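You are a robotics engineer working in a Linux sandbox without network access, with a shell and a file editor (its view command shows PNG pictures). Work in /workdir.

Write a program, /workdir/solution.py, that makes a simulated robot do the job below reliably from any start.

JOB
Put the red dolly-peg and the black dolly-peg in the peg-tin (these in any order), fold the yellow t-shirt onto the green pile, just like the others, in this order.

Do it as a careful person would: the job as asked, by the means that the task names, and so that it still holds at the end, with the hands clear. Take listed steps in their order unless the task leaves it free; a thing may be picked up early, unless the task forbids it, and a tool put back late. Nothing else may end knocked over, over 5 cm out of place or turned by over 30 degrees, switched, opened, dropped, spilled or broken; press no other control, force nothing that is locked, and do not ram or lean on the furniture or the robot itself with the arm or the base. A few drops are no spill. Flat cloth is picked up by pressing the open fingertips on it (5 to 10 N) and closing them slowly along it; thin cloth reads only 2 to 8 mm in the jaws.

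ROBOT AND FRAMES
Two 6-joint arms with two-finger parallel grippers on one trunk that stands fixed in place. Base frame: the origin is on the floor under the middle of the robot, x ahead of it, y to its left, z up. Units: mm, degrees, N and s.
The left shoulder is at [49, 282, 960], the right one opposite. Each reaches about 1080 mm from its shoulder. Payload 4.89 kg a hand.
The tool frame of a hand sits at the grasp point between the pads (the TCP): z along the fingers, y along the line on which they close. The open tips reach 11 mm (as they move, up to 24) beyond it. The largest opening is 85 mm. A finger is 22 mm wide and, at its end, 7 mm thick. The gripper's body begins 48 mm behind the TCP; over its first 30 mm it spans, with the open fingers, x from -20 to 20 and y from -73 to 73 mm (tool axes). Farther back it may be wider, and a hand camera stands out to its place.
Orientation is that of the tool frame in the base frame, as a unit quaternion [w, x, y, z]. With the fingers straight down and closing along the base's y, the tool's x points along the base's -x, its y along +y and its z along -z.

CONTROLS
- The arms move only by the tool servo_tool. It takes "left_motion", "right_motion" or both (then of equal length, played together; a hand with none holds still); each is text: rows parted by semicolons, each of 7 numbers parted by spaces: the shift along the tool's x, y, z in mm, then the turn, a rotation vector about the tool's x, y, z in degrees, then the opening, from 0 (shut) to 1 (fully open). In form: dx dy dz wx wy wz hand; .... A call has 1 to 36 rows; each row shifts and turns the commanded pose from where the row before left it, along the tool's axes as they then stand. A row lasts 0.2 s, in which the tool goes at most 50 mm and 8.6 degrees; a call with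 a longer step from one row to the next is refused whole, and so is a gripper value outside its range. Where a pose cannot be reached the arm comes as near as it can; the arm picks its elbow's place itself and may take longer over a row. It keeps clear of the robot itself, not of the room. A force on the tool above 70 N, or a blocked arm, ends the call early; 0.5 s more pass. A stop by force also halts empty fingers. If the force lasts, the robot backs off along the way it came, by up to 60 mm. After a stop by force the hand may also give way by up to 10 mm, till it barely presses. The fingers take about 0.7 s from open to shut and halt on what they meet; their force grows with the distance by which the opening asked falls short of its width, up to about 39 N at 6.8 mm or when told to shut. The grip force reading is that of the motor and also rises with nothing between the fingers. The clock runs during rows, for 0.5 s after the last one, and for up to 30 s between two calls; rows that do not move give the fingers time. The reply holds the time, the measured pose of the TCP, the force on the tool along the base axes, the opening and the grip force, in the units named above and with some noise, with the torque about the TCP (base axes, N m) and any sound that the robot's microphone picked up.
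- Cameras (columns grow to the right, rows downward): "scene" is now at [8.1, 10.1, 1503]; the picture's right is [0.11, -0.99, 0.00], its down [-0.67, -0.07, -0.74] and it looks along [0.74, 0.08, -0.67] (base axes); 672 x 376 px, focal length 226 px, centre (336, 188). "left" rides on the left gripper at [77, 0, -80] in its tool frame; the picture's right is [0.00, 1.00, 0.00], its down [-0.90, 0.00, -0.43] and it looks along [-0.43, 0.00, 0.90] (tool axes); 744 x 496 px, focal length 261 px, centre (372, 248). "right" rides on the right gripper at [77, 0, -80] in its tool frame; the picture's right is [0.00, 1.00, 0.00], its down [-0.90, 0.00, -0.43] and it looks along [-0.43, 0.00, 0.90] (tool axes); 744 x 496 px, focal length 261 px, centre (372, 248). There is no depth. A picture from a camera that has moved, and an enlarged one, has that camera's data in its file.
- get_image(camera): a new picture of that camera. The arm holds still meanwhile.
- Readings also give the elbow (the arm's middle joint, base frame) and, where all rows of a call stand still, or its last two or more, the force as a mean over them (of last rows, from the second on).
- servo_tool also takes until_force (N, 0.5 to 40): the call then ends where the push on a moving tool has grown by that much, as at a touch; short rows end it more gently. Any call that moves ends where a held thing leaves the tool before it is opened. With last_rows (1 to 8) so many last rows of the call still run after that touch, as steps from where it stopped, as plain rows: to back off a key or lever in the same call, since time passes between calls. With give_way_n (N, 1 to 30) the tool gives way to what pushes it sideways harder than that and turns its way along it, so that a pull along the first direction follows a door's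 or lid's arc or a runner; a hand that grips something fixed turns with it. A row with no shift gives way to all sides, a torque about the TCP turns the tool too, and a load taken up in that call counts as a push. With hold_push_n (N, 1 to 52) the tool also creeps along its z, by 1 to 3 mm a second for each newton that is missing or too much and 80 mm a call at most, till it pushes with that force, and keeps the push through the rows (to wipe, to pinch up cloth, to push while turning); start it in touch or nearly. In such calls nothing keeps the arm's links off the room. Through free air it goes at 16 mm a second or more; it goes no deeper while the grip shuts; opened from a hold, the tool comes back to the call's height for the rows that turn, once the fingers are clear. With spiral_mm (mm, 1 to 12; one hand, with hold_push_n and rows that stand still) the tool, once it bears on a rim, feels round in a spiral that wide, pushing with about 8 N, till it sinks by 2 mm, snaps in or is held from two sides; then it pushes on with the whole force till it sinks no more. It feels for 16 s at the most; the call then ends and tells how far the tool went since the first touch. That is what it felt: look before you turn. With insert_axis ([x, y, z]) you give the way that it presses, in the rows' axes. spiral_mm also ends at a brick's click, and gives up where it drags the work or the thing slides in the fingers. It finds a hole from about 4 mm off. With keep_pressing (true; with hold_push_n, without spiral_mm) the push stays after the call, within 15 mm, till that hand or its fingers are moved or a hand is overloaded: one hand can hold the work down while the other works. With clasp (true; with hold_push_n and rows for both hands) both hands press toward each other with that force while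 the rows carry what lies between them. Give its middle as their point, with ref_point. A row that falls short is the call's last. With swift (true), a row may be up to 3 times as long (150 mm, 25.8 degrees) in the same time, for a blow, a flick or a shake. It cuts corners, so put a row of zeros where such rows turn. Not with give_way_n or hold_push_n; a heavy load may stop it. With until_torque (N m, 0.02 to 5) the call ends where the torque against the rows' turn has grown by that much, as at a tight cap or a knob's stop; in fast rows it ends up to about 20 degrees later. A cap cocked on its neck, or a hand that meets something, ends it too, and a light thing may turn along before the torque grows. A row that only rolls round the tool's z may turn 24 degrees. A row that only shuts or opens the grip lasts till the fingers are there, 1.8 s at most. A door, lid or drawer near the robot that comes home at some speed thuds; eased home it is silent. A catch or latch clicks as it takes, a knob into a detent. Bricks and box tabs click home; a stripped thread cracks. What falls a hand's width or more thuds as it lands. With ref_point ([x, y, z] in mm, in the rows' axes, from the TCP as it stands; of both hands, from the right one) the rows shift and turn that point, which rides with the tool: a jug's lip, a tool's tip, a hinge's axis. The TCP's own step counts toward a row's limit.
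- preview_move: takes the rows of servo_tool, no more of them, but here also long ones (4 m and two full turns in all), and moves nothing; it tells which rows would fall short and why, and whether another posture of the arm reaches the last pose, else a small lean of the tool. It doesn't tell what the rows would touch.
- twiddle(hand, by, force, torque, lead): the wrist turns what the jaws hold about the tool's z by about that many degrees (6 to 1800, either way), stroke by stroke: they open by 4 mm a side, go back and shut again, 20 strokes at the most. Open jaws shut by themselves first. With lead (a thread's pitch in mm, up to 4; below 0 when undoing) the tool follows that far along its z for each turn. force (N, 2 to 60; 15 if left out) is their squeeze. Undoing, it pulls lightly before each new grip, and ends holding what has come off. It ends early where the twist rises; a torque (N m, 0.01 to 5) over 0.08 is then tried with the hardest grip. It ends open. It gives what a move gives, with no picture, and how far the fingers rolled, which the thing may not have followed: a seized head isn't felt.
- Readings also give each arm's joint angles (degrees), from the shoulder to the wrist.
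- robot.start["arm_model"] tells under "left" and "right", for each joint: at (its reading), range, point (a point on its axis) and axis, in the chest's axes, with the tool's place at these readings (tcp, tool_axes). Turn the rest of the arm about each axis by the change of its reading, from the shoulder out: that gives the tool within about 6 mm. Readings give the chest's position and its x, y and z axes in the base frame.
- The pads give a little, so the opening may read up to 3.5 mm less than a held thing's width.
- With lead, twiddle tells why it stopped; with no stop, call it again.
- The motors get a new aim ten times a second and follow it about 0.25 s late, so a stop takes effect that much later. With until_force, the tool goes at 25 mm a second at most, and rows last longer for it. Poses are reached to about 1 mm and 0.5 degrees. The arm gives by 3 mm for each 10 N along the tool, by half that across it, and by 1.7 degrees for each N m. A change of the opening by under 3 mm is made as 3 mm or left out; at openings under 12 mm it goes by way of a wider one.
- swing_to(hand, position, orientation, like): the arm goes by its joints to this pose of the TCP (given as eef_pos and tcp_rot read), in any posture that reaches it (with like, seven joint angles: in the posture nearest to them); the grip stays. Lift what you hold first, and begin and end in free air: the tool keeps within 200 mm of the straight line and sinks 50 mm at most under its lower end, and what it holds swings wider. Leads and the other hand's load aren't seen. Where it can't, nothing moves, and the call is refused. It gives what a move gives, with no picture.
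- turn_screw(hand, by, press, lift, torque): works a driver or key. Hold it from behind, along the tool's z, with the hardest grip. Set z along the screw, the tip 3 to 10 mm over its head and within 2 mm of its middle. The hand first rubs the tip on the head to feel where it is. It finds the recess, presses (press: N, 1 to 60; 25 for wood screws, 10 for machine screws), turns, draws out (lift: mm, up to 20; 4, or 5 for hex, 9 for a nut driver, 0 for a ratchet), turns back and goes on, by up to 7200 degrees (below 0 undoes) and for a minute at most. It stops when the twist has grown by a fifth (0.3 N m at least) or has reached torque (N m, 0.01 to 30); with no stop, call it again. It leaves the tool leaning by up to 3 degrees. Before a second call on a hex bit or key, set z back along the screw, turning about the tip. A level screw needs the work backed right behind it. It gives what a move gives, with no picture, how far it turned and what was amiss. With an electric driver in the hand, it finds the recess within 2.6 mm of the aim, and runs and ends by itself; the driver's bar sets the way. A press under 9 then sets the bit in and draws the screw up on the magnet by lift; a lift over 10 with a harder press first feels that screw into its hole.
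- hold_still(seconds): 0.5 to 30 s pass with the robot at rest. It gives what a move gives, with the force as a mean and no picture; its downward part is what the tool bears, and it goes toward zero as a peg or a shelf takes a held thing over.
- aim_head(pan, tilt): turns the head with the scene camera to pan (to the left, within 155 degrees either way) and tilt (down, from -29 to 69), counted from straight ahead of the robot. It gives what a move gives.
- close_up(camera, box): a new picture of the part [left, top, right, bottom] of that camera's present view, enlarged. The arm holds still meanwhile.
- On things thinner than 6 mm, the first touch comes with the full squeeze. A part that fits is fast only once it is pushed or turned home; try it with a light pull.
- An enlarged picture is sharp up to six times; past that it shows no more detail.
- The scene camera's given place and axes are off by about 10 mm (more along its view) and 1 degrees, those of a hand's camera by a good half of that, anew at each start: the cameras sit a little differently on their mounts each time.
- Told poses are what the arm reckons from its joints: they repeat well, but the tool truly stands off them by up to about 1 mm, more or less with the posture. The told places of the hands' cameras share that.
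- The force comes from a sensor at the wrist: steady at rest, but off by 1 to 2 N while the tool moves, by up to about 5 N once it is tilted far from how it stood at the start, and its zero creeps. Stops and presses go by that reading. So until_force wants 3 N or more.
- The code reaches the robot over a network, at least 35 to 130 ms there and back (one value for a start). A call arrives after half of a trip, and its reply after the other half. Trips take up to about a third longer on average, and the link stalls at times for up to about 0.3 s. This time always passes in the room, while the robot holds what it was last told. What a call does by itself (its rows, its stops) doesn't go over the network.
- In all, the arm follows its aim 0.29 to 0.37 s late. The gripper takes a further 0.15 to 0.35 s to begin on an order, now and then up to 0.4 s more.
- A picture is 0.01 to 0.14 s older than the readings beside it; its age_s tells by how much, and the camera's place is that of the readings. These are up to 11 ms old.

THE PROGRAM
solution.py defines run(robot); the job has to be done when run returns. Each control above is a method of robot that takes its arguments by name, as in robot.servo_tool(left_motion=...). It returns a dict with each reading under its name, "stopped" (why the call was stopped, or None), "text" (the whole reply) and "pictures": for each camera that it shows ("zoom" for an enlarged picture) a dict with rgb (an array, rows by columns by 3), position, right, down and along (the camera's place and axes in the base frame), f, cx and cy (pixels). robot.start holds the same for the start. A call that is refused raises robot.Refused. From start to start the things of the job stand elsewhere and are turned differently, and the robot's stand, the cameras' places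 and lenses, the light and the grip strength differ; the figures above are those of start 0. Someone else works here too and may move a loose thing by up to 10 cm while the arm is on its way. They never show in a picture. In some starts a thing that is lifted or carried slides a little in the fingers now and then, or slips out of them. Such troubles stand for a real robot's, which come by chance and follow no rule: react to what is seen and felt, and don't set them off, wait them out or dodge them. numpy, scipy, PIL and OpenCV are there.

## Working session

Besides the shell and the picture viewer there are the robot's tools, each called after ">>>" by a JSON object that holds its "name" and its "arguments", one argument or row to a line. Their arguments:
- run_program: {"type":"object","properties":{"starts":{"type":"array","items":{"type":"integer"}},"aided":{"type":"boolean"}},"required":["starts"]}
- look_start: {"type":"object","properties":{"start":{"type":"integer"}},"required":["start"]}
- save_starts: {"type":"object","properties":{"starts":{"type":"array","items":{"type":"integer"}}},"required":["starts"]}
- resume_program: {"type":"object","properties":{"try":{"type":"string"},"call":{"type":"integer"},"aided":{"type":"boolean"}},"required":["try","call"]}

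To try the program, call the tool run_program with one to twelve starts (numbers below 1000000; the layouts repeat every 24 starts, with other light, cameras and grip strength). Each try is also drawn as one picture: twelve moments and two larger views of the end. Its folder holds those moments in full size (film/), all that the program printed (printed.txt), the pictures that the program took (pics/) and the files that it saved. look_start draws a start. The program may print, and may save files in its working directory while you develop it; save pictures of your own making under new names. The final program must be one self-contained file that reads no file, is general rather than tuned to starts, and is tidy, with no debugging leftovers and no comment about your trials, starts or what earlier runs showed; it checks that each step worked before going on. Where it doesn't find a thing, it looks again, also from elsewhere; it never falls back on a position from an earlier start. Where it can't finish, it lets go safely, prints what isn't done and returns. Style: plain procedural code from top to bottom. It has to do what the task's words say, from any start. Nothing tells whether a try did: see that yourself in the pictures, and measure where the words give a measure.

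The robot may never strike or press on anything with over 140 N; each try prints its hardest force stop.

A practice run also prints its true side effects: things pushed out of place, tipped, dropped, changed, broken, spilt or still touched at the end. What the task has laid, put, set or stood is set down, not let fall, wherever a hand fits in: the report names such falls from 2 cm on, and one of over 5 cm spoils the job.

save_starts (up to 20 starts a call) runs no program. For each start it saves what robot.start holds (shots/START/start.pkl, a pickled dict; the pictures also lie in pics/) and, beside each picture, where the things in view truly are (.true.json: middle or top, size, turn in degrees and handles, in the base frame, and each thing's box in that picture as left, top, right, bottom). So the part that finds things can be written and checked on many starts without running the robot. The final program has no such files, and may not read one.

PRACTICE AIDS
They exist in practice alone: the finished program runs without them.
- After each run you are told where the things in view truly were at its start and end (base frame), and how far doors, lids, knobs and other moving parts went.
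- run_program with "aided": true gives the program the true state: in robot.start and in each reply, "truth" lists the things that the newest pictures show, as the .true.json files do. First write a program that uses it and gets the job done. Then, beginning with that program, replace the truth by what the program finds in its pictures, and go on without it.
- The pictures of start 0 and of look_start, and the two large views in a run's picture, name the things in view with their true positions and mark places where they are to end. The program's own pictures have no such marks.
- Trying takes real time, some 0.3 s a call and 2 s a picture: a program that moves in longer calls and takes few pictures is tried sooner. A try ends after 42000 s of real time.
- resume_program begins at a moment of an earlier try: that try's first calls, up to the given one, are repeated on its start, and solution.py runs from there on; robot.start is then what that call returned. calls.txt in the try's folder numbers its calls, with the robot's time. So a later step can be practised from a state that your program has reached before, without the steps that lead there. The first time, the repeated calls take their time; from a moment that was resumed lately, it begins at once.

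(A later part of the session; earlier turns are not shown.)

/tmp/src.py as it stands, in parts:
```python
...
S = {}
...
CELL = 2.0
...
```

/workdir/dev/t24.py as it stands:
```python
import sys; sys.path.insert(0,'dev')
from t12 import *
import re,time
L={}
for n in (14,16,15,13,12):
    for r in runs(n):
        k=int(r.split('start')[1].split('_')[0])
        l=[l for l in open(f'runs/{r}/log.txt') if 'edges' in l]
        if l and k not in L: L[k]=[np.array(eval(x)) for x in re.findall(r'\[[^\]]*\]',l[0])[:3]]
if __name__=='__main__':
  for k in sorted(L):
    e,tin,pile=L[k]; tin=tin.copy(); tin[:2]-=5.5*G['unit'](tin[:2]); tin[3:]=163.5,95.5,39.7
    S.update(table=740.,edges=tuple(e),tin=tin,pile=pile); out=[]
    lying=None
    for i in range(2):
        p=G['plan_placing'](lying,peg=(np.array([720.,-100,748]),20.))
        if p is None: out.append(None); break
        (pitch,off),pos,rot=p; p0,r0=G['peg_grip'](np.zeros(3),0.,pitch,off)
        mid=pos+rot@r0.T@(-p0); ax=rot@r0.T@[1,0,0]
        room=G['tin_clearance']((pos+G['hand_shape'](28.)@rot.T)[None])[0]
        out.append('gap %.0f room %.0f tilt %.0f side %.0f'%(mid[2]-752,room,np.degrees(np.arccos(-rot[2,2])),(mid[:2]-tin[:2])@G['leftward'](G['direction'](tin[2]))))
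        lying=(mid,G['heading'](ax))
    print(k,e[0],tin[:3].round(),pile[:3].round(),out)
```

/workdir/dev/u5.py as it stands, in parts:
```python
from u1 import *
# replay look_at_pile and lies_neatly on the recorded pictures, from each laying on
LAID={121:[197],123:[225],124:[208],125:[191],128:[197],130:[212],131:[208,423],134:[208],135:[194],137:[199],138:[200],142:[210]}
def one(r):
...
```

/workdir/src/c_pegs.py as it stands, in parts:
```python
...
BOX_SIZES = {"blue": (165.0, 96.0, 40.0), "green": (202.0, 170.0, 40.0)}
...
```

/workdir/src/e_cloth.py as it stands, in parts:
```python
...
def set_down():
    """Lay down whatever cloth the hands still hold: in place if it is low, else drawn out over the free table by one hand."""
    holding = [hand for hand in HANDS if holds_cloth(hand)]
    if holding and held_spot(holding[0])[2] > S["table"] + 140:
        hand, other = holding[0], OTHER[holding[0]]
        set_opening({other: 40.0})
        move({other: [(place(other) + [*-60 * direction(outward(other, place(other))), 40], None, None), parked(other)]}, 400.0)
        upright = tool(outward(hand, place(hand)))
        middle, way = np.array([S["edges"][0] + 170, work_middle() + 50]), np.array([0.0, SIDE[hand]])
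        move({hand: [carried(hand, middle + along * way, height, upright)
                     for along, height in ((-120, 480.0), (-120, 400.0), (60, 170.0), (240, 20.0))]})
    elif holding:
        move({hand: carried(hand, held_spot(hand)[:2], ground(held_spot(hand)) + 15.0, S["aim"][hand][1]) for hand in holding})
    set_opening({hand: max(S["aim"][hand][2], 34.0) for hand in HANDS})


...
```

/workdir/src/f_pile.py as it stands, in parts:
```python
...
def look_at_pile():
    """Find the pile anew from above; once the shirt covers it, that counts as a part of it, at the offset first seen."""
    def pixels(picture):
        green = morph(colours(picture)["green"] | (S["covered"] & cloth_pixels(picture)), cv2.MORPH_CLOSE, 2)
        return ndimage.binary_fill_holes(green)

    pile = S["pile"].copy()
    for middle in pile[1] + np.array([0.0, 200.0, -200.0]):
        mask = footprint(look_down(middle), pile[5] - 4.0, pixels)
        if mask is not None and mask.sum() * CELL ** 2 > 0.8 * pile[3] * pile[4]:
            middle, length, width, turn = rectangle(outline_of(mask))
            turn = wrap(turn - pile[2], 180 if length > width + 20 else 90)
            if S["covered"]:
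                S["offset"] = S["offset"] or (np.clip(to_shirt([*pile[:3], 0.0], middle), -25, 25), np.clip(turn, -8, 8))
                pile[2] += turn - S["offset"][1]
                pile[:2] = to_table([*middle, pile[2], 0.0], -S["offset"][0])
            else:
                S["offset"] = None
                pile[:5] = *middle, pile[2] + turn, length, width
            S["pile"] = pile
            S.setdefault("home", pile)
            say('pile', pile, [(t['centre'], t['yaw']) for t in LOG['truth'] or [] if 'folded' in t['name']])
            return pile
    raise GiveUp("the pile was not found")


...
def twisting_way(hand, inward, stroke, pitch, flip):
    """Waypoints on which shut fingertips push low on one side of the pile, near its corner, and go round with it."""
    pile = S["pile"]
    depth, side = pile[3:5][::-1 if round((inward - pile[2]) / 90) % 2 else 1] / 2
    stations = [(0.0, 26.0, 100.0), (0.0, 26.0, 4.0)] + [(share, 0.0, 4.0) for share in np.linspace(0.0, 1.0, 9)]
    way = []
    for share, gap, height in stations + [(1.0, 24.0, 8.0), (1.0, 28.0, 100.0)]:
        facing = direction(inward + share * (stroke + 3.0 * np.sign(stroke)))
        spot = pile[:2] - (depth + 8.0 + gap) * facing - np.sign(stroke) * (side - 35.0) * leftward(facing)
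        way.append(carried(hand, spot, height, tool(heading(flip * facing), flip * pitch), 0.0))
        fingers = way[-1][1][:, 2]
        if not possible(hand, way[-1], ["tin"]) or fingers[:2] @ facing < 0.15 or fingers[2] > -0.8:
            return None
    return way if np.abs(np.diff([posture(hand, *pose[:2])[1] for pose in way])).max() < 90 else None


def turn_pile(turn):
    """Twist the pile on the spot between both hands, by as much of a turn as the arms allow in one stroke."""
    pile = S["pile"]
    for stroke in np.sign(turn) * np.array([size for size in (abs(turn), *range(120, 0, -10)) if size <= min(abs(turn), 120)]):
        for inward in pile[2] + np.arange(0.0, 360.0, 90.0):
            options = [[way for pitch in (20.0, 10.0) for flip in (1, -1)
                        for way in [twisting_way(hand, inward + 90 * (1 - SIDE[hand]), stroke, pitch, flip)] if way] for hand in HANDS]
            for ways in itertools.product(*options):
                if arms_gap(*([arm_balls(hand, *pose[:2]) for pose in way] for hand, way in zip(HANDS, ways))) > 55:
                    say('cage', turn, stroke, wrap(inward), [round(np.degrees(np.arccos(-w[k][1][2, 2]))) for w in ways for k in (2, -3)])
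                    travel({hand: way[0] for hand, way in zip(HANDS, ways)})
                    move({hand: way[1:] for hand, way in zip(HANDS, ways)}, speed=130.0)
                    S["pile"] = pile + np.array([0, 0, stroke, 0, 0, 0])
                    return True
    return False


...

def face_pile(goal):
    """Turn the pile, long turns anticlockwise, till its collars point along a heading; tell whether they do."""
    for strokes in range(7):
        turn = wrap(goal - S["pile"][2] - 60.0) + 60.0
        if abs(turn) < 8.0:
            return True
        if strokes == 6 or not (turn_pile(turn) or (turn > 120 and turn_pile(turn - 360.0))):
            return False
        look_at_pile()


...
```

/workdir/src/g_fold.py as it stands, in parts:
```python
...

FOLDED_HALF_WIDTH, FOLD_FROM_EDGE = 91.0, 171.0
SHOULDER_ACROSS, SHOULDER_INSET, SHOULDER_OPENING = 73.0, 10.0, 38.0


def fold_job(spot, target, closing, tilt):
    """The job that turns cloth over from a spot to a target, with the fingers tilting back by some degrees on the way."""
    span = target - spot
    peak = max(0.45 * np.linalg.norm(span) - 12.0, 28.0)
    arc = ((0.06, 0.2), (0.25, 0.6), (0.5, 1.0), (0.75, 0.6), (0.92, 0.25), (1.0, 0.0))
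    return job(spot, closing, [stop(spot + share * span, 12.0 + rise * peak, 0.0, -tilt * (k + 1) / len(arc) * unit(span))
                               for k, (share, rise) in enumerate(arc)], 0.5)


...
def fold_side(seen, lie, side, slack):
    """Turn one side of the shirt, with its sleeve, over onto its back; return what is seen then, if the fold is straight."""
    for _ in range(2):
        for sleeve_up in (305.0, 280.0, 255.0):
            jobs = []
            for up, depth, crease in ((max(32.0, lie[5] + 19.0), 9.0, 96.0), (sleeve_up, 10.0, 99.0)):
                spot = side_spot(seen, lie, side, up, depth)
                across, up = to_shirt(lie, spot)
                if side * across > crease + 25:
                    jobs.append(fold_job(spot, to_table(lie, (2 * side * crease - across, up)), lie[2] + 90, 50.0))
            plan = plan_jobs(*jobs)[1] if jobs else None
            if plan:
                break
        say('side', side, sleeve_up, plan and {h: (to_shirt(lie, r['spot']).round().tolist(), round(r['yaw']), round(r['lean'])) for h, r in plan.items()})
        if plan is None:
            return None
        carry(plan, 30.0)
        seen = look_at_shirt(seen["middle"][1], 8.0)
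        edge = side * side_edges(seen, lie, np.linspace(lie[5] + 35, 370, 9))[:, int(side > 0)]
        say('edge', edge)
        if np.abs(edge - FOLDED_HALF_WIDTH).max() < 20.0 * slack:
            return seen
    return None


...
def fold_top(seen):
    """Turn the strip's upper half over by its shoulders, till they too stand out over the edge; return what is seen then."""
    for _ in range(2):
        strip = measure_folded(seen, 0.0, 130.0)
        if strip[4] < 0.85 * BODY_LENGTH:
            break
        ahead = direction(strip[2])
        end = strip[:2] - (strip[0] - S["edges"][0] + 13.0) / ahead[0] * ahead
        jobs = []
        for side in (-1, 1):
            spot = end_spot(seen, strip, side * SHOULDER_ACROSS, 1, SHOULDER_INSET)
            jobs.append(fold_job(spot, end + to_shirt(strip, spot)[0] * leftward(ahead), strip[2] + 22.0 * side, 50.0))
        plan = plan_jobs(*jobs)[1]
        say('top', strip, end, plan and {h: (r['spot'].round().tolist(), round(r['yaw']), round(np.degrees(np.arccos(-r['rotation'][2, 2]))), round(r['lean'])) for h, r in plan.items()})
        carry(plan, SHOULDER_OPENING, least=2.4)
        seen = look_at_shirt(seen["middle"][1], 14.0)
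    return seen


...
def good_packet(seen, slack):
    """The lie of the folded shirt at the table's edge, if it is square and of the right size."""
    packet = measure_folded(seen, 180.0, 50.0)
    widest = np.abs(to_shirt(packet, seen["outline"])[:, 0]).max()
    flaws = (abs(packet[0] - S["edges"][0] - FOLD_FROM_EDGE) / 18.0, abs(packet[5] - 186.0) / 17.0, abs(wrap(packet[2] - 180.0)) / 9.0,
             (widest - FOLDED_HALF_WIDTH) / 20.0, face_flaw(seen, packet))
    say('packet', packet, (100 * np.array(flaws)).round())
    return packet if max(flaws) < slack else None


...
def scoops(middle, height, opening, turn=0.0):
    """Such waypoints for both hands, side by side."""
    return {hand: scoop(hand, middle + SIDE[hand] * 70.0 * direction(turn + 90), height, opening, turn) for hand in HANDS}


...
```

View /workdir/v/a.png

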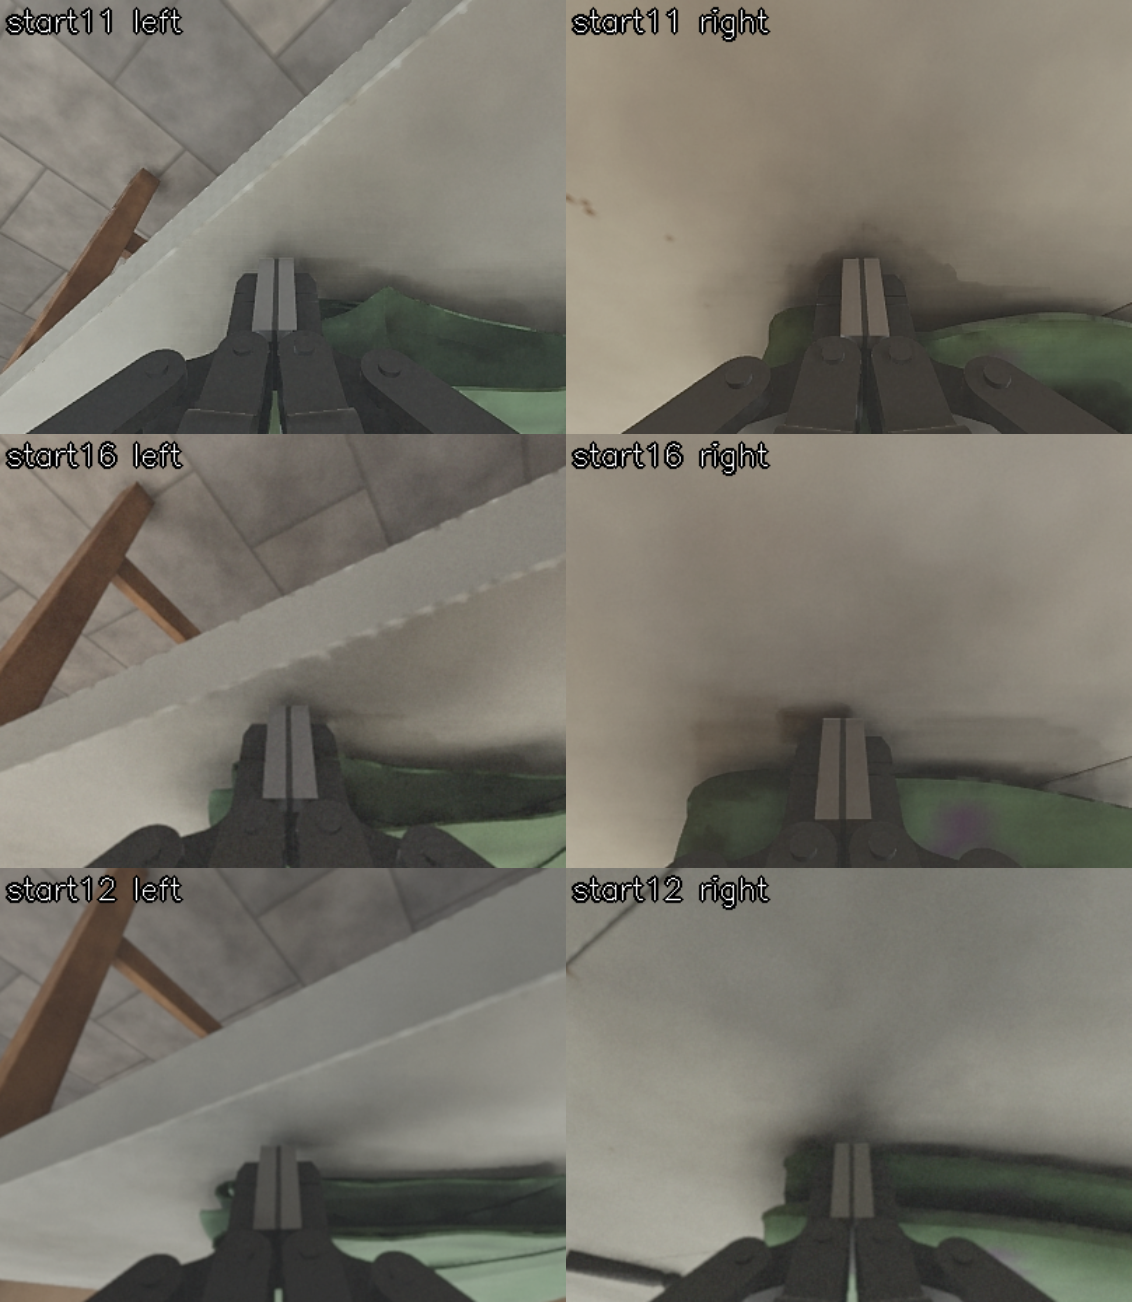

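```bash
cd /workdir && cat dev/u5.py; python3 - <<'E'
import re
def sub(f,a,b):
    s=open(f).read(); assert s.count(a)==1,(f,a,s.count(a)); open(f,'w').write(s.replace(a,b))
sub('src/f_pile.py','mask.sum() * CELL ** 2 > 0.8 * pile[3] * pile[4]:','mask.sum() * CELL ** 2 > 0.8 * np.prod(BOX_SIZES["green"][:2]):')
sub('src/f_pile.py','''    """Twist the pile on the spot between both hands, by as much of a turn as the arms allow in one stroke."""
    pile = S["pile"]
''','''    """Twist the pile on the spot between both hands, by as much of a turn as the arms allow in one stroke.

    The fingers slant, to touch the lowest shirt alone; less so while a hand's camera has to pass over the yellow one."""
    pile = S["pile"]
    pitches = (30.0, 24.0, 18.0) if S["covered"] else (24.0, 18.0)
''')
sub('src/f_pile.py','for pitch in (20.0, 10.0) for flip','for pitch in pitches for flip')
sub('src/f_pile.py','fingers[2] > -0.8:','fingers[2] > -0.77:')
sub('src/g_fold.py','FOLD_FROM_EDGE = 91.0, 171.0','FOLD_FROM_EDGE = 85.0, 171.0')
sub('src/g_fold.py','= 73.0, 10.0, 38.0','= 69.0, 10.0, 38.0')
sub('src/g_fold.py','9.0, 96.0), (sleeve_up, 10.0, 99.0)','9.0, 90.0), (sleeve_up, 10.0, 93.0)')
sub('src/g_fold.py','packet[5] - 186.0','packet[5] - 174.0')
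sub('src/g_fold.py','SIDE[hand] * 70.0 * direction','SIDE[hand] * 67.0 * direction')
E
cat > dev/t31.py <<'E'
from t24 import *
log=[]
G['say']=lambda *a:log.append(a)
G['travel']=G['move']=lambda *a,**k:None
G['look_at_pile']=lambda:S['pile']
A=G['SHOULDER_ACROSS']
for k in sorted(L):
    e,tin,pile=L[k]; tin=tin.copy(); tin[:2]-=5.5*G['unit'](tin[:2]); tin[3:]=163.5,95.5,39.7
    pile=pile.copy(); pile[3:5]=214,178; home=pile.copy(); y=max(-435.,e[1]+135)
    if pile[1]>y+35: pile[:2]=min(pile[0],e[0]+190),y
    S.update(table=740.,edges=tuple(e),tin=tin,pile=pile); y0=G['work_middle'](); out=[]
    for dy in (0,30):
        jobs=[G['fold_job'](np.array([e[0]+380,y0+dy+s*A]),np.array([e[0]-13,y0+dy+s*A]),22.*s,50.) for s in (-1,1)]
        c,p=G['plan_jobs'](*jobs)
        out.append(p and ' '.join('%d/%d/h%d'%(r['yaw'],np.degrees(np.arccos(-r['rotation'][2,2])),(r['way'][-1][0]+22*r['way'][-1][1][:,2])[2]-740) for r in p.values()))
    print(k,int(e[0]),int(y0),out)
    for dx,dy in ((0,0),(22,-12),(-15,18)):
        S['pile']=home.copy(); S['pile'][:2]=e[0]+150+dx,min(y0-275,-250)+dy; log.clear(); t=time.time()
        S['covered']=False; a=G['face_pile'](180.); S['covered']=True; b=G['face_pile'](home[2])
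        print('     ',a,b,' '.join('%d%s'%(l[2],str(l[4]).replace(' ','')) for l in log if l[0]=='cage'),'%.1fs'%(time.time()-t))
E
python3 dev/t31.py
```

```text
from u1 import *
# replay look_at_pile and lies_neatly on the recorded pictures, from each laying on
LAID={121:[197],123:[225],124:[208],125:[191],128:[197],130:[212],131:[208,423],134:[208],135:[194],137:[199],138:[200],142:[210]}
def one(r):
    P=prepare(r); st=pairs(P); home=S['pile'].copy(); out=[]
    G['say']=lambda *a:a[0]=='neat' and out.append('   #%d %s %s size %s'%(cur[0][0]['n'],a[1].tolist(),a[2].tolist(),S['pile'][3:5].round()))
    G['LOG']=dict(truth=None); cur=[None]; G['look_down']=lambda m:cur[0]
    for n in LAID[int(r.split('start')[1])]:
        k=[i for i,s in enumerate(st) if s[0]['n']==n][0]; j=max(i for i in range(k-5,k) if green_box(st[i]) is not None and abs(green_box(st[i])[0][1]-(st[i][0]["position"][1]+st[i][1]["position"][1])/2)<70)
        b=green_box(st[j]); S['covered']=False; S['pile']=np.array([*b[0],180,214,178,home[5]]); cur[0]=st[j]; G['look_at_pile']()
        S['covered']=True; cur[0]=st[k]; G['lies_neatly'](1.)
        last=[i for i,s in enumerate(st) if s[0]['n']==239][0] if n==208 and '131' in r else len(st)-1
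        for i in range(k+1,last):
            cur[0]=st[i]; seen=G['describe'](st[i],14.,42.); c=seen['outline'].mean(0); S['pile'][2]=G['heading'](c-seen['print'].mean(0)) if i>k+1 else S['pile'][2]; G['look_at_pile']()
        out.append('      offset %s %.1f, off home %s'%(S['offset'][0].round(),S['offset'][1],np.r_[S['pile'][:2]-home[:2],G['wrap'](S['pile'][2]-home[2])].round()))
        cur[0]=st[last]; G['lies_neatly'](1.4)
    return r+'\n'+'\n'.join(out)
if __name__=='__main__':
    with mp.get_context('fork').Pool(2) as p: print(*p.map(one,runs(18),1),sep='\n')
0 588 0 ['63/20/h32 -63/20/h32', '68/24/h32 -58/15/h32']
      True True 50[24,24,24,24] 100[25,24,24,24] 41[24,24,24,24] 40[30,30,30,30] 100[31,30,30,29] 28[30,30,30,30] 4.2s
      True True 50[24,24,24,24] 100[27,24,24,23] 41[24,24,24,24] 40[30,30,30,29] 100[33,30,30,25] 28[31,30,30,30] 3.8s
      True True 50[24,24,24,24] 100[23,24,24,24] 41[24,24,24,24] 40[30,30,30,30] 100[29,30,30,30] 28[30,30,30,30] 4.4s
1 590 0 ['63/20/h32 -63/20/h32', '68/24/h32 -68/20/h32']
      True True 30[24,24,24,24] 90[25,24,24,24] 46[24,24,24,24] 40[30,30,30,30] 100[31,30,30,27] 53[30,30,30,30] 4.9s
      True True 30[24,24,24,24] 90[27,24,24,24] 46[25,24,24,24] 40[30,30,30,28] 100[33,30,30,25] 53[30,30,30,30] 4.4s
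      True True 30[24,24,24,24] 90[24,24,24,24] 46[24,24,24,24] 50[30,30,30,30] 90[30,30,30,30] 53[30,30,30,30] 4.8s
2 590 0 ['63/20/h32 -63/20/h32', '68/24/h32 -68/20/h32']
      True True 40[24,24,24,24] 90[25,24,24,24] 46[24,24,24,24] 40[30,30,30,30] 100[31,30,30,27] 43[30,30,30,30] 4.4s
      True True 40[24,24,24,24] 90[27,24,24,24] 46[25,24,24,24] 40[30,30,30,28] 100[33,30,30,25] 43[30,30,30,30] 3.9s
      True True 40[24,24,24,24] 90[24,24,24,24] 46[24,24,24,24] 50[30,30,30,30] 90[30,30,30,30] 43[30,30,30,30] 4.5s
3 590 0 ['63/20/h32 -63/20/h32', '68/24/h32 -68/20/h32']
      True True 50[24,24,24,24] 90[24,24,24,24] 45[24,24,24,24] 40[30,30,30,30] 100[31,30,30,27] 34[30,30,30,30] 4.2s
      True True 50[24,24,24,24] 90[26,24,24,24] 45[25,24,24,24] 40[30,30,30,28] 100[33,30,30,25] 34[30,30,30,30] 3.7s
      True True 50[24,24,24,24] 90[24,24,24,24] 45[24,24,24,24] 50[30,30,30,30] 90[30,30,30,30] 34[30,30,30,30] 4.2s
4 590 0 ['63/20/h32 -63/20/h32', '68/24/h32 -68/20/h32']
      True True 40[24,24,24,24] 100[25,24,24,24] 41[24,24,24,24] 40[30,30,30,30] 100[31,30,30,27] 38[30,30,30,30] 4.2s
      True True 40[24,24,24,24] 100[27,24,24,23] 41[25,24,24,24] 40[30,30,30,28] 100[33,30,30,25] 38[30,30,30,30] 3.7s
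      True True 40[24,24,24,24] 100[23,24,24,24] 41[24,24,24,24] 50[30,30,30,30] 90[30,30,30,30] 38[30,30,30,30] 4.3s
5 590 0 ['63/20/h32 -63/20/h32', '68/24/h32 -68/20/h32']
      True True 20[24,24,24,24] 100[25,24,24,24] 43[24,24,24,24] 40[30,30,30,30] 100[31,30,30,27] 56[30,30,30,30] 4.4s
      True True 20[24,24,24,24] 100[27,24,24,23] 43[25,24,24,24] 40[30,30,30,28] 100[33,30,30,25] 56[30,30,30,30] 3.9s
      True True 30[24,24,24,24] 90[24,24,24,24] 43[24,24,24,24] 50[30,30,30,30] 90[30,30,30,30] 56[30,30,30,30] 4.6s
6 588 0 ['63/20/h32 -63/20/h32', '68/24/h32 -58/15/h32']
      True True 70[24,24,24,24] 90[24,24,24,24] 45[24,24,24,24] 40[30,30,30,30] 100[31,30,30,29] 14[30,30,30,30] 4.1s
      True True 70[24,24,24,24] 90[26,24,24,24] 45[25,24,24,24] 40[30,30,30,29] 100[33,30,30,25] 14[31,30,30,30] 3.8s
      True True 70[24,24,24,24] 90[24,24,24,24] 45[24,24,24,24] 40[30,30,30,30] 100[29,30,30,30] 14[30,30,30,30] 4.2s
7 590 0 ['63/20/h32 -63/20/h32', '68/24/h32 -68/20/h32']
      True True 50[24,24,24,24] 100[25,24,24,24] 42[24,24,24,24] 40[30,30,30,30] 100[31,30,30,27] 27[30,30,30,30] 4.0s
      True True 50[24,24,24,24] 100[28,24,24,23] 42[24,24,24,24] 40[30,30,30,28] 100[33,30,30,25] 27[30,30,30,30] 3.6s
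      True True 60[24,24,18,18] 90[24,24,24,24] 42[24,24,24,24] 50[30,30,30,30] 90[30,30,30,30] 27[30,30,30,30] 4.2s
8 590 0 ['63/20/h32 -63/20/h32', '68/24/h32 -68/20/h32']
      True True 40[24,24,24,24] 90[25,24,24,24] 48[24,24,24,24] 40[30,30,30,30] 100[31,30,30,27] 41[30,30,30,30] 4.4s
      True True 40[24,24,24,24] 100[27,24,24,21] 38[24,24,24,24] 40[30,30,30,28] 100[33,30,30,25] 41[30,30,30,30] 3.8s
      True True 40[24,24,24,24] 100[24,24,24,24] 38[24,24,24,24] 50[30,30,30,30] 90[30,30,30,30] 41[30,30,30,30] 4.3s
9 590 0 ['63/20/h32 -63/20/h32', '68/24/h32 -68/20/h32']
      True True 50[24,24,24,24] 100[24,24,24,24] 42[24,24,24,24] 40[30,30,30,30] 100[31,30,30,27] 27[30,30,30,30] 4.3s
      True True 50[24,24,24,24] 100[28,24,24,23] 42[24,24,24,24] 40[30,30,30,28] 100[33,30,30,25] 27[30,30,30,30] 3.9s
      True True 50[24,24,24,24] 100[24,24,24,24] 42[24,24,24,24] 50[30,30,30,30] 90[30,30,30,30] 27[30,30,30,30] 4.4s
10 590 0 ['63/20/h32 -63/20/h32', '68/24/h32 -68/20/h32']
      True True 70[24,24,24,24] 100[25,24,24,24] 42[24,24,24,24] 40[30,30,30,30] 100[31,30,30,27] 3.4s
      True True 70[24,24,24,24] 100[28,24,24,23] 42[24,24,24,24] 40[30,30,30,28] 100[33,30,30,25] 3.1s
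      True True 80[24,24,18,18] 90[24,24,24,24] 42[24,24,24,24] 50[30,30,30,30] 90[30,30,30,30] 3.2s
11 590 0 ['63/20/h32 -63/20/h32', '68/24/h32 -68/20/h32']
      True True 40[24,24,24,24] 90[25,24,24,24] 48[24,24,24,24] 40[30,30,30,30] 100[31,30,30,27] 41[30,30,30,30] 4.3s
      True True 40[24,24,24,24] 90[27,24,24,24] 48[25,24,24,24] 40[30,30,30,28] 100[33,30,30,25] 41[30,30,30,30] 3.8s
      True True 40[24,24,24,24] 100[24,24,24,24] 38[24,24,24,24] 50[30,30,30,30] 90[30,30,30,30] 41[30,30,30,30] 4.3s
12 590 9 ['68/24/h32 -63/20/h32', '63/25/h32 -68/20/h32']
      True True 30[24,24,24,24] 90[24,24,24,24] 43[24,24,24,24] 40[30,30,30,30] 100[30,30,30,27] 56[30,30,30,30] 4.5s
      True True 30[24,24,24,23] 90[26,24,24,23] 43[24,24,24,24] 40[30,30,30,28] 100[32,30,30,25] 56[30,30,30,30] 3.9s
      True True 30[24,24,24,24] 90[24,24,24,24] 43[24,24,24,24] 50[30,30,30,30] 90[30,30,30,30] 56[30,30,30,30] 4.6s
13 590 0 ['63/20/h32 -63/20/h32', '68/24/h32 -68/20/h32']
      True True 20[24,24,24,24] 100[25,24,24,24] 40[24,24,24,24] 40[30,30,30,30] 100[31,30,30,27] 59[30,30,30,30] 4.5s
      True True 20[24,24,24,24] 100[27,24,24,23] 40[25,24,24,24] 40[30,30,30,28] 100[33,30,30,25] 59[30,30,30,30] 4.1s
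      True True 20[24,24,24,24] 100[23,24,24,24] 40[24,24,24,24] 50[30,30,30,30] 90[30,30,30,30] 59[30,30,30,30] 4.5s
14 638 0 ['58/35/h32 -58/35/h32', '53/34/h32 -43/24/h32']
      True True 40[24,24,24,20] 90[27,24,24,19] 41[25,24,24,24] 50[30,30,30,23] 90[32,30,30,22] 48[31,30,30,30] 3.3s
      True True 40[24,24,24,18] 90[31,24,24,18] 41[28,24,24,24] 50[30,30,30,21] 90[36,30,30,21] 48[33,30,30,30] 3.0s
      True True 40[24,24,24,22] 90[25,24,24,22] 41[24,24,24,24] 50[30,30,30,24] 90[31,30,30,24] 48[30,30,30,30] 3.4s
15 590 0 ['63/20/h32 -63/20/h32', '68/24/h32 -68/20/h32']
      True True 60[24,24,24,24] 90[25,24,24,24] 48[24,24,24,24] 40[30,30,30,30] 100[31,30,30,27] 21[30,30,30,30] 4.1s
      True True 60[24,24,24,24] 90[27,24,24,24] 48[25,24,24,24] 40[30,30,30,28] 100[33,30,30,25] 21[30,30,30,30] 3.7s
      True True 60[24,24,24,24] 100[24,24,24,24] 38[24,24,24,24] 50[30,30,30,30] 90[30,30,30,30] 21[30,30,30,30] 4.1s
16 590 12 ['68/24/h32 -68/20/h32', '63/25/h32 -68/20/h32']
      True True 20[24,24,24,24] 100[24,24,24,24] 40[24,24,24,24] 50[30,30,30,27] 90[30,30,30,27] 59[30,30,30,30] 4.5s
      True True 20[24,24,24,24] 100[26,24,24,21] 40[24,24,24,24] 40[30,30,30,28] 100[32,30,30,25] 59[30,30,30,30] 3.9s
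      True True 20[24,24,24,24] 100[23,24,24,24] 40[24,24,24,24] 50[30,30,30,30] 90[30,30,30,30] 59[30,30,30,30] 4.7s
17 590 0 ['63/20/h32 -63/20/h32', '68/24/h32 -68/20/h32']
      True True 50[24,24,24,24] 100[25,24,24,24] 41[24,24,24,24] 40[30,30,30,30] 100[31,30,30,27] 28[30,30,30,30] 4.1s
      True True 50[24,24,24,24] 100[27,24,24,23] 41[24,24,24,24] 40[30,30,30,28] 100[33,30,30,25] 28[30,30,30,30] 3.8s
      True True 50[24,24,24,24] 100[24,24,24,24] 41[24,24,24,24] 50[30,30,30,30] 90[30,30,30,30] 28[30,30,30,30] 4.3s
18 590 0 ['63/20/h32 -63/20/h32', '68/24/h32 -68/20/h32']
      True True 40[24,24,24,24] 90[25,24,24,24] 48[24,24,24,24] 40[30,30,30,30] 100[31,30,30,27] 41[30,30,30,30] 4.3s
      True True 40[24,24,24,24] 90[27,24,24,24] 48[25,24,24,24] 40[30,30,30,28] 100[33,30,30,25] 41[30,30,30,30] 3.8s
      True True 40[24,24,24,24] 100[24,24,24,24] 38[24,24,24,24] 50[30,30,30,30] 90[30,30,30,30] 41[30,30,30,30] 4.2s
19 590 87 ['63/30/h32 -68/15/h32', '53/29/h32 -63/10/h31']
      True True 30[24,24,24,24] 100[24,24,24,24] 42[24,24,24,24] 50[30,30,30,28] 90[30,30,30,27] 47[30,30,30,30] 4.3s
      True True 40[24,24,24,23] 90[25,24,24,23] 42[24,24,24,24] 50[30,30,30,25] 90[31,30,30,25] 47[30,30,30,30] 3.7s
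      True True 40[24,24,24,24] 90[24,24,24,24] 42[24,24,24,24] 50[30,30,30,30] 90[30,30,30,30] 47[30,30,30,30] 4.4s
20 590 0 ['63/20/h32 -63/20/h32', '68/24/h32 -68/20/h32']
      True True 60[24,24,24,24] 100[25,24,24,24] 38[24,24,24,24] 40[30,30,30,30] 100[31,30,30,27] 21[30,30,30,30] 3.9s
      True True 60[24,24,24,24] 90[27,24,24,24] 48[25,24,24,24] 40[30,30,30,28] 100[33,30,30,25] 21[30,30,30,30] 3.7s
      True True 60[24,24,24,24] 100[24,24,24,24] 38[24,24,24,24] 50[30,30,30,30] 90[30,30,30,30] 21[30,30,30,30] 4.0s
22 638 41 ['48/35/h32 -58/30/h32', '38/34/h32 -53/24/h32']
      True True 60[24,24,24,19] 90[25,24,24,18] 38[24,24,24,24] 50[30,30,30,23] 90[31,30,30,23] 32[30,30,30,30] 3.1s
      True True 60[24,24,24,17] 80[27,24,24,20] 48[27,24,24,24] 50[30,30,30,22] 90[33,30,30,21] 32[31,30,30,30] 3.0s
      True True 60[24,24,24,20] 90[24,24,24,20] 38[24,24,24,24] 50[30,30,30,25] 90[30,30,30,24] 32[30,30,30,30] 3.4s
23 590 42 ['63/25/h32 -68/20/h32', '68/29/h32 -68/15/h32']
      True True 110[24,24,24,24] 45[24,24,24,24] 50[30,30,30,28] 90[30,30,30,27] 64[30,30,30,30] 2.8s
      True True 20[24,24,24,23] 90[25,24,24,23] 45[24,24,24,24] 50[30,30,30,25] 90[31,30,30,25] 64[30,30,30,30] 4.2s
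      True True 120[22,24,24,24] 35[24,24,24,24] 50[30,30,30,30] 90[30,30,30,30] 64[30,30,30,30] 2.9s
```

```bash
cd /workdir && diff -r dev/bak018 src | grep '^[<>]' | cut -c1-170; time python3 dev/u5.py; grep -n -A14 'def lies_neatly' src/g_fold.py
```

```text
<         if mask is not None and mask.sum() * CELL ** 2 > 0.8 * pile[3] * pile[4]:
>         if mask is not None and mask.sum() * CELL ** 2 > 0.8 * np.prod(BOX_SIZES["green"][:2]):
<         if not possible(hand, way[-1], ["tin"]) or fingers[:2] @ facing < 0.15 or fingers[2] > -0.8:
>         if not possible(hand, way[-1], ["tin"]) or fingers[:2] @ facing < 0.15 or fingers[2] > -0.77:
<     """Twist the pile on the spot between both hands, by as much of a turn as the arms allow in one stroke."""
>     """Twist the pile on the spot between both hands, by as much of a turn as the arms allow in one stroke.
> 
>     The fingers slant, to touch the lowest shirt alone; less so while a hand's camera has to pass over the yellow one."""
>     pitches = (30.0, 24.0, 18.0) if S["covered"] else (24.0, 18.0)
<             options = [[way for pitch in (20.0, 10.0) for flip in (1, -1)
>             options = [[way for pitch in pitches for flip in (1, -1)
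< FOLDED_HALF_WIDTH, FOLD_FROM_EDGE = 91.0, 171.0
< SHOULDER_ACROSS, SHOULDER_INSET, SHOULDER_OPENING = 73.0, 10.0, 38.0
> FOLDED_HALF_WIDTH, FOLD_FROM_EDGE = 85.0, 171.0
> SHOULDER_ACROSS, SHOULDER_INSET, SHOULDER_OPENING = 69.0, 10.0, 38.0
<             for up, depth, crease in ((max(32.0, lie[5] + 19.0), 9.0, 96.0), (sleeve_up, 10.0, 99.0)):
>             for up, depth, crease in ((max(32.0, lie[5] + 19.0), 9.0, 90.0), (sleeve_up, 10.0, 93.0)):
<     flaws = (abs(packet[0] - S["edges"][0] - FOLD_FROM_EDGE) / 18.0, abs(packet[5] - 186.0) / 17.0, abs(wrap(packet[2] - 180.0)) / 9.0,
>     flaws = (abs(packet[0] - S["edges"][0] - FOLD_FROM_EDGE) / 18.0, abs(packet[5] - 174.0) / 17.0, abs(wrap(packet[2] - 180.0)) / 9.0,
<     return {hand: scoop(hand, middle + SIDE[hand] * 70.0 * direction(turn + 90), height, opening, turn) for hand in HANDS}
>     return {hand: scoop(hand, middle + SIDE[hand] * 67.0 * direction(turn + 90), height, opening, turn) for hand in HANDS}
018_start121
   #197 [[2.0, -1.0], [7.0, 4.0]] [50.0, 4.0, 39.0, 78.0] size [213. 180.]
      offset [-3. -7.] 2.7, off home [-5.  6.  1.]
   #228 [[-1.0, -12.0], [12.0, 5.0]] [90.0, 58.0, 47.0, 73.0] size [213. 180.]
018_start123
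   #225 [[5.0, 0.0], [8.0, -3.0]] [60.0, 15.0, 59.0, 68.0] size [213. 178.]
      offset [ 1. -3.] -0.8, off home [-13. -11.   4.]
   #250 [[11.0, -12.0], [6.0, -1.0]] [87.0, 58.0, 77.0, 68.0] size [213. 178.]
018_start124
   #208 [[4.0, 3.0], [3.0, -9.0]] [34.0, 46.0, 32.0, 68.0] size [215. 182.]
      offset [-7. -0.] 0.6, off home [-7.  1.  1.]
   #239 [[3.0, -7.0], [5.0, -2.0]] [36.0, 36.0, 39.0, 68.0] size [215. 182.]
018_start125
   #191 [[0.0, -4.0], [-0.0, -6.0]] [3.0, 30.0, 44.0, 78.0] size [214. 180.]
      offset [-3. -5.] 0.5, off home [-5.  6. -1.]
   #222 [[-4.0, -11.0], [5.0, -0.0]] [38.0, 53.0, 49.0, 78.0] size [214. 180.]
018_start128
   #197 [[4.0, 4.0], [3.0, -9.0]] [34.0, 45.0, 32.0, 68.0] size [213. 179.]
      offset [-2.  2.] 1.9, off home [-5.  3. -1.]
   #228 [[3.0, -1.0], [9.0, -4.0]] [66.0, 18.0, 54.0, 68.0] size [213. 179.]
018_start130
   #212 [[6.0, 2.0], [6.0, -4.0]] [45.0, 20.0, 52.0, 73.0] size [212. 179.]
      offset [-4.  1.] 2.5, off home [ 2. -0.  1.]
   #249 [[2.0, -5.0], [16.0, -1.0]] [122.0, 26.0, 83.0, 73.0] size [212. 179.]
018_start131
   #208 [[3.0, 4.0], [8.0, -7.0]] [60.0, 35.0, 49.0, 73.0] size [213. 179.]
      offset [-9.  1.] 3.0, off home [-2.  8.  1.]
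   #239 [[-3.0, -5.0], [19.0, -2.0]] [143.0, 24.0, 72.0, 73.0] size [213. 179.]
   #423 [[-1.0, -10.0], [5.0, -3.0]] [38.0, 51.0, 59.0, 78.0] size [213. 178.]
      offset [-7. -8.] -0.2, off home [2. 5. 1.]
   #453 [[-4.0, -19.0], [9.0, 4.0]] [66.0, 97.0, 69.0, 73.0] size [213. 178.]
018_start134
   #208 [[8.0, 7.0], [7.0, -3.0]] [58.0, 13.0, 68.0, 73.0] size [213. 178.]
      offset [-2. -1.] 0.8, off home [4. 3. 1.]
   #239 [[11.0, -4.0], [13.0, 2.0]] [101.0, 21.0, 107.0, 73.0] size [213. 178.]
018_start135
   #194 [[8.0, 4.0], [6.0, -9.0]] [58.0, 47.0, 60.0, 73.0] size [215. 179.]
      offset [0. 3.] 0.9, off home [-0. -8. -8.]
   #230 [[7.0, -10.0], [10.0, -5.0]] [75.0, 52.0, 77.0, 73.0] size [215. 179.]
018_start137
   #199 [[4.0, 3.0], [2.0, -8.0]] [27.0, 38.0, 24.0, 73.0] size [214. 179.]
      offset [0. 3.] -1.8, off home [-13.   3.   0.]
   #231 [[9.0, -5.0], [-1.0, -5.0]] [70.0, 26.0, 46.0, 73.0] size [214. 179.]
018_start138
   #200 [[5.0, 0.0], [6.0, 1.0]] [50.0, -2.0, 51.0, 78.0] size [214. 179.]
      offset [-4. -4.] 1.6, off home [-2.  5. -1.]
   #231 [[2.0, -11.0], [10.0, 8.0]] [77.0, 57.0, 53.0, 78.0] size [214. 179.]
018_start142
   #210 [[11.0, 7.0], [9.0, -6.0]] [83.0, 29.0, 88.0, 78.0] size [214. 179.]
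      offset [4. 6.] -2.7, off home [-11. -11.   1.]
   #247 [[10.0, -4.0], [7.0, -4.0]] [81.0, 22.0, 80.0, 78.0] size [214. 179.]
205:def lies_neatly(slack):
206-    """Whether the shirt lies smooth and face up on the pile, flush with the others on all four sides."""
207-    pile = S["pile"]
208-    seen = look_at_shirt(pile[1], 14.0, pile[5] + 2.0)
209-    lie = [*pile[:3], 0.0]
210-    local = to_shirt(lie, seen["outline"])
211-    beyond = np.array([local.max(0), -local.min(0)]) - (pile[4] / 2 + 5.5, pile[3] / 2 + 7.0)
212-    flaws = beyond.max() / 13.0, -beyond.min() / 20.0, np.abs(beyond.sum(0)).max() / 22.0, face_flaw(seen, lie)
213-    say('neat', beyond.round(), (100 * np.array(flaws)).round(), round(wrap(measure_folded(seen, pile[2], 60.0)[2] - pile[2])))
214-    dev_look('laid')
215-    return max(flaws) < slack
216-
217-
218-def fold_onto_pile(again, slack):
219-    """Fold the shirt, lay it on the pile and put that back; tell whether the shirt then lies neatly."""
real	0m40.656s
user	1m10.312s
sys	0m3.089s
```

```bash
cd /workdir && ls && ls runs | tail -5 && md5sum solution.py && wc -l src/*.py && diff -r src dev/bak018
```

```text
build.sh
dev
final.sh
mont.py
pics
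runs
shots
solution.py
src
start0
v
019_start2
019_start21
019_start23
019_start3
019_start4
b6127da1d58caab788dc53d256b11980  solution.py
  268 src/a_base.py
  172 src/b_see.py
  379 src/c_pegs.py
  218 src/d_shirt.py
  369 src/e_cloth.py
  142 src/f_pile.py
  243 src/g_fold.py
   40 src/h_run.py
 1831 total
diff -r src/f_pile.py dev/bak018/f_pile.py
14c14
<         if mask is not None and mask.sum() * CELL ** 2 > 0.8 * np.prod(BOX_SIZES["green"][:2]):
---
>         if mask is not None and mask.sum() * CELL ** 2 > 0.8 * pile[3] * pile[4]:
69c69
<         if not possible(hand, way[-1], ["tin"]) or fingers[:2] @ facing < 0.15 or fingers[2] > -0.77:
---
>         if not possible(hand, way[-1], ["tin"]) or fingers[:2] @ facing < 0.15 or fingers[2] > -0.8:
75,77c75
<     """Twist the pile on the spot between both hands, by as much of a turn as the arms allow in one stroke.
< 
<     The fingers slant, to touch the lowest shirt alone; less so while a hand's camera has to pass over the yellow one."""
---
>     """Twist the pile on the spot between both hands, by as much of a turn as the arms allow in one stroke."""
79d76
<     pitches = (30.0, 24.0, 18.0) if S["covered"] else (24.0, 18.0)
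82c79
<             options = [[way for pitch in pitches for flip in (1, -1)
---
>             options = [[way for pitch in (20.0, 10.0) for flip in (1, -1)
diff -r src/g_fold.py dev/bak018/g_fold.py
5,6c5,6
< FOLDED_HALF_WIDTH, FOLD_FROM_EDGE = 85.0, 171.0
< SHOULDER_ACROSS, SHOULDER_INSET, SHOULDER_OPENING = 69.0, 10.0, 38.0
---
> FOLDED_HALF_WIDTH, FOLD_FROM_EDGE = 91.0, 171.0
> SHOULDER_ACROSS, SHOULDER_INSET, SHOULDER_OPENING = 73.0, 10.0, 38.0
56c56
<             for up, depth, crease in ((max(32.0, lie[5] + 19.0), 9.0, 90.0), (sleeve_up, 10.0, 93.0)):
---
>             for up, depth, crease in ((max(32.0, lie[5] + 19.0), 9.0, 96.0), (sleeve_up, 10.0, 99.0)):
129c129
<     flaws = (abs(packet[0] - S["edges"][0] - FOLD_FROM_EDGE) / 18.0, abs(packet[5] - 174.0) / 17.0, abs(wrap(packet[2] - 180.0)) / 9.0,
---
>     flaws = (abs(packet[0] - S["edges"][0] - FOLD_FROM_EDGE) / 18.0, abs(packet[5] - 186.0) / 17.0, abs(wrap(packet[2] - 180.0)) / 9.0,
159c159
<     return {hand: scoop(hand, middle + SIDE[hand] * 67.0 * direction(turn + 90), height, opening, turn) for hand in HANDS}
---
>     return {hand: scoop(hand, middle + SIDE[hand] * 70.0 * direction(turn + 90), height, opening, turn) for hand in HANDS}
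```

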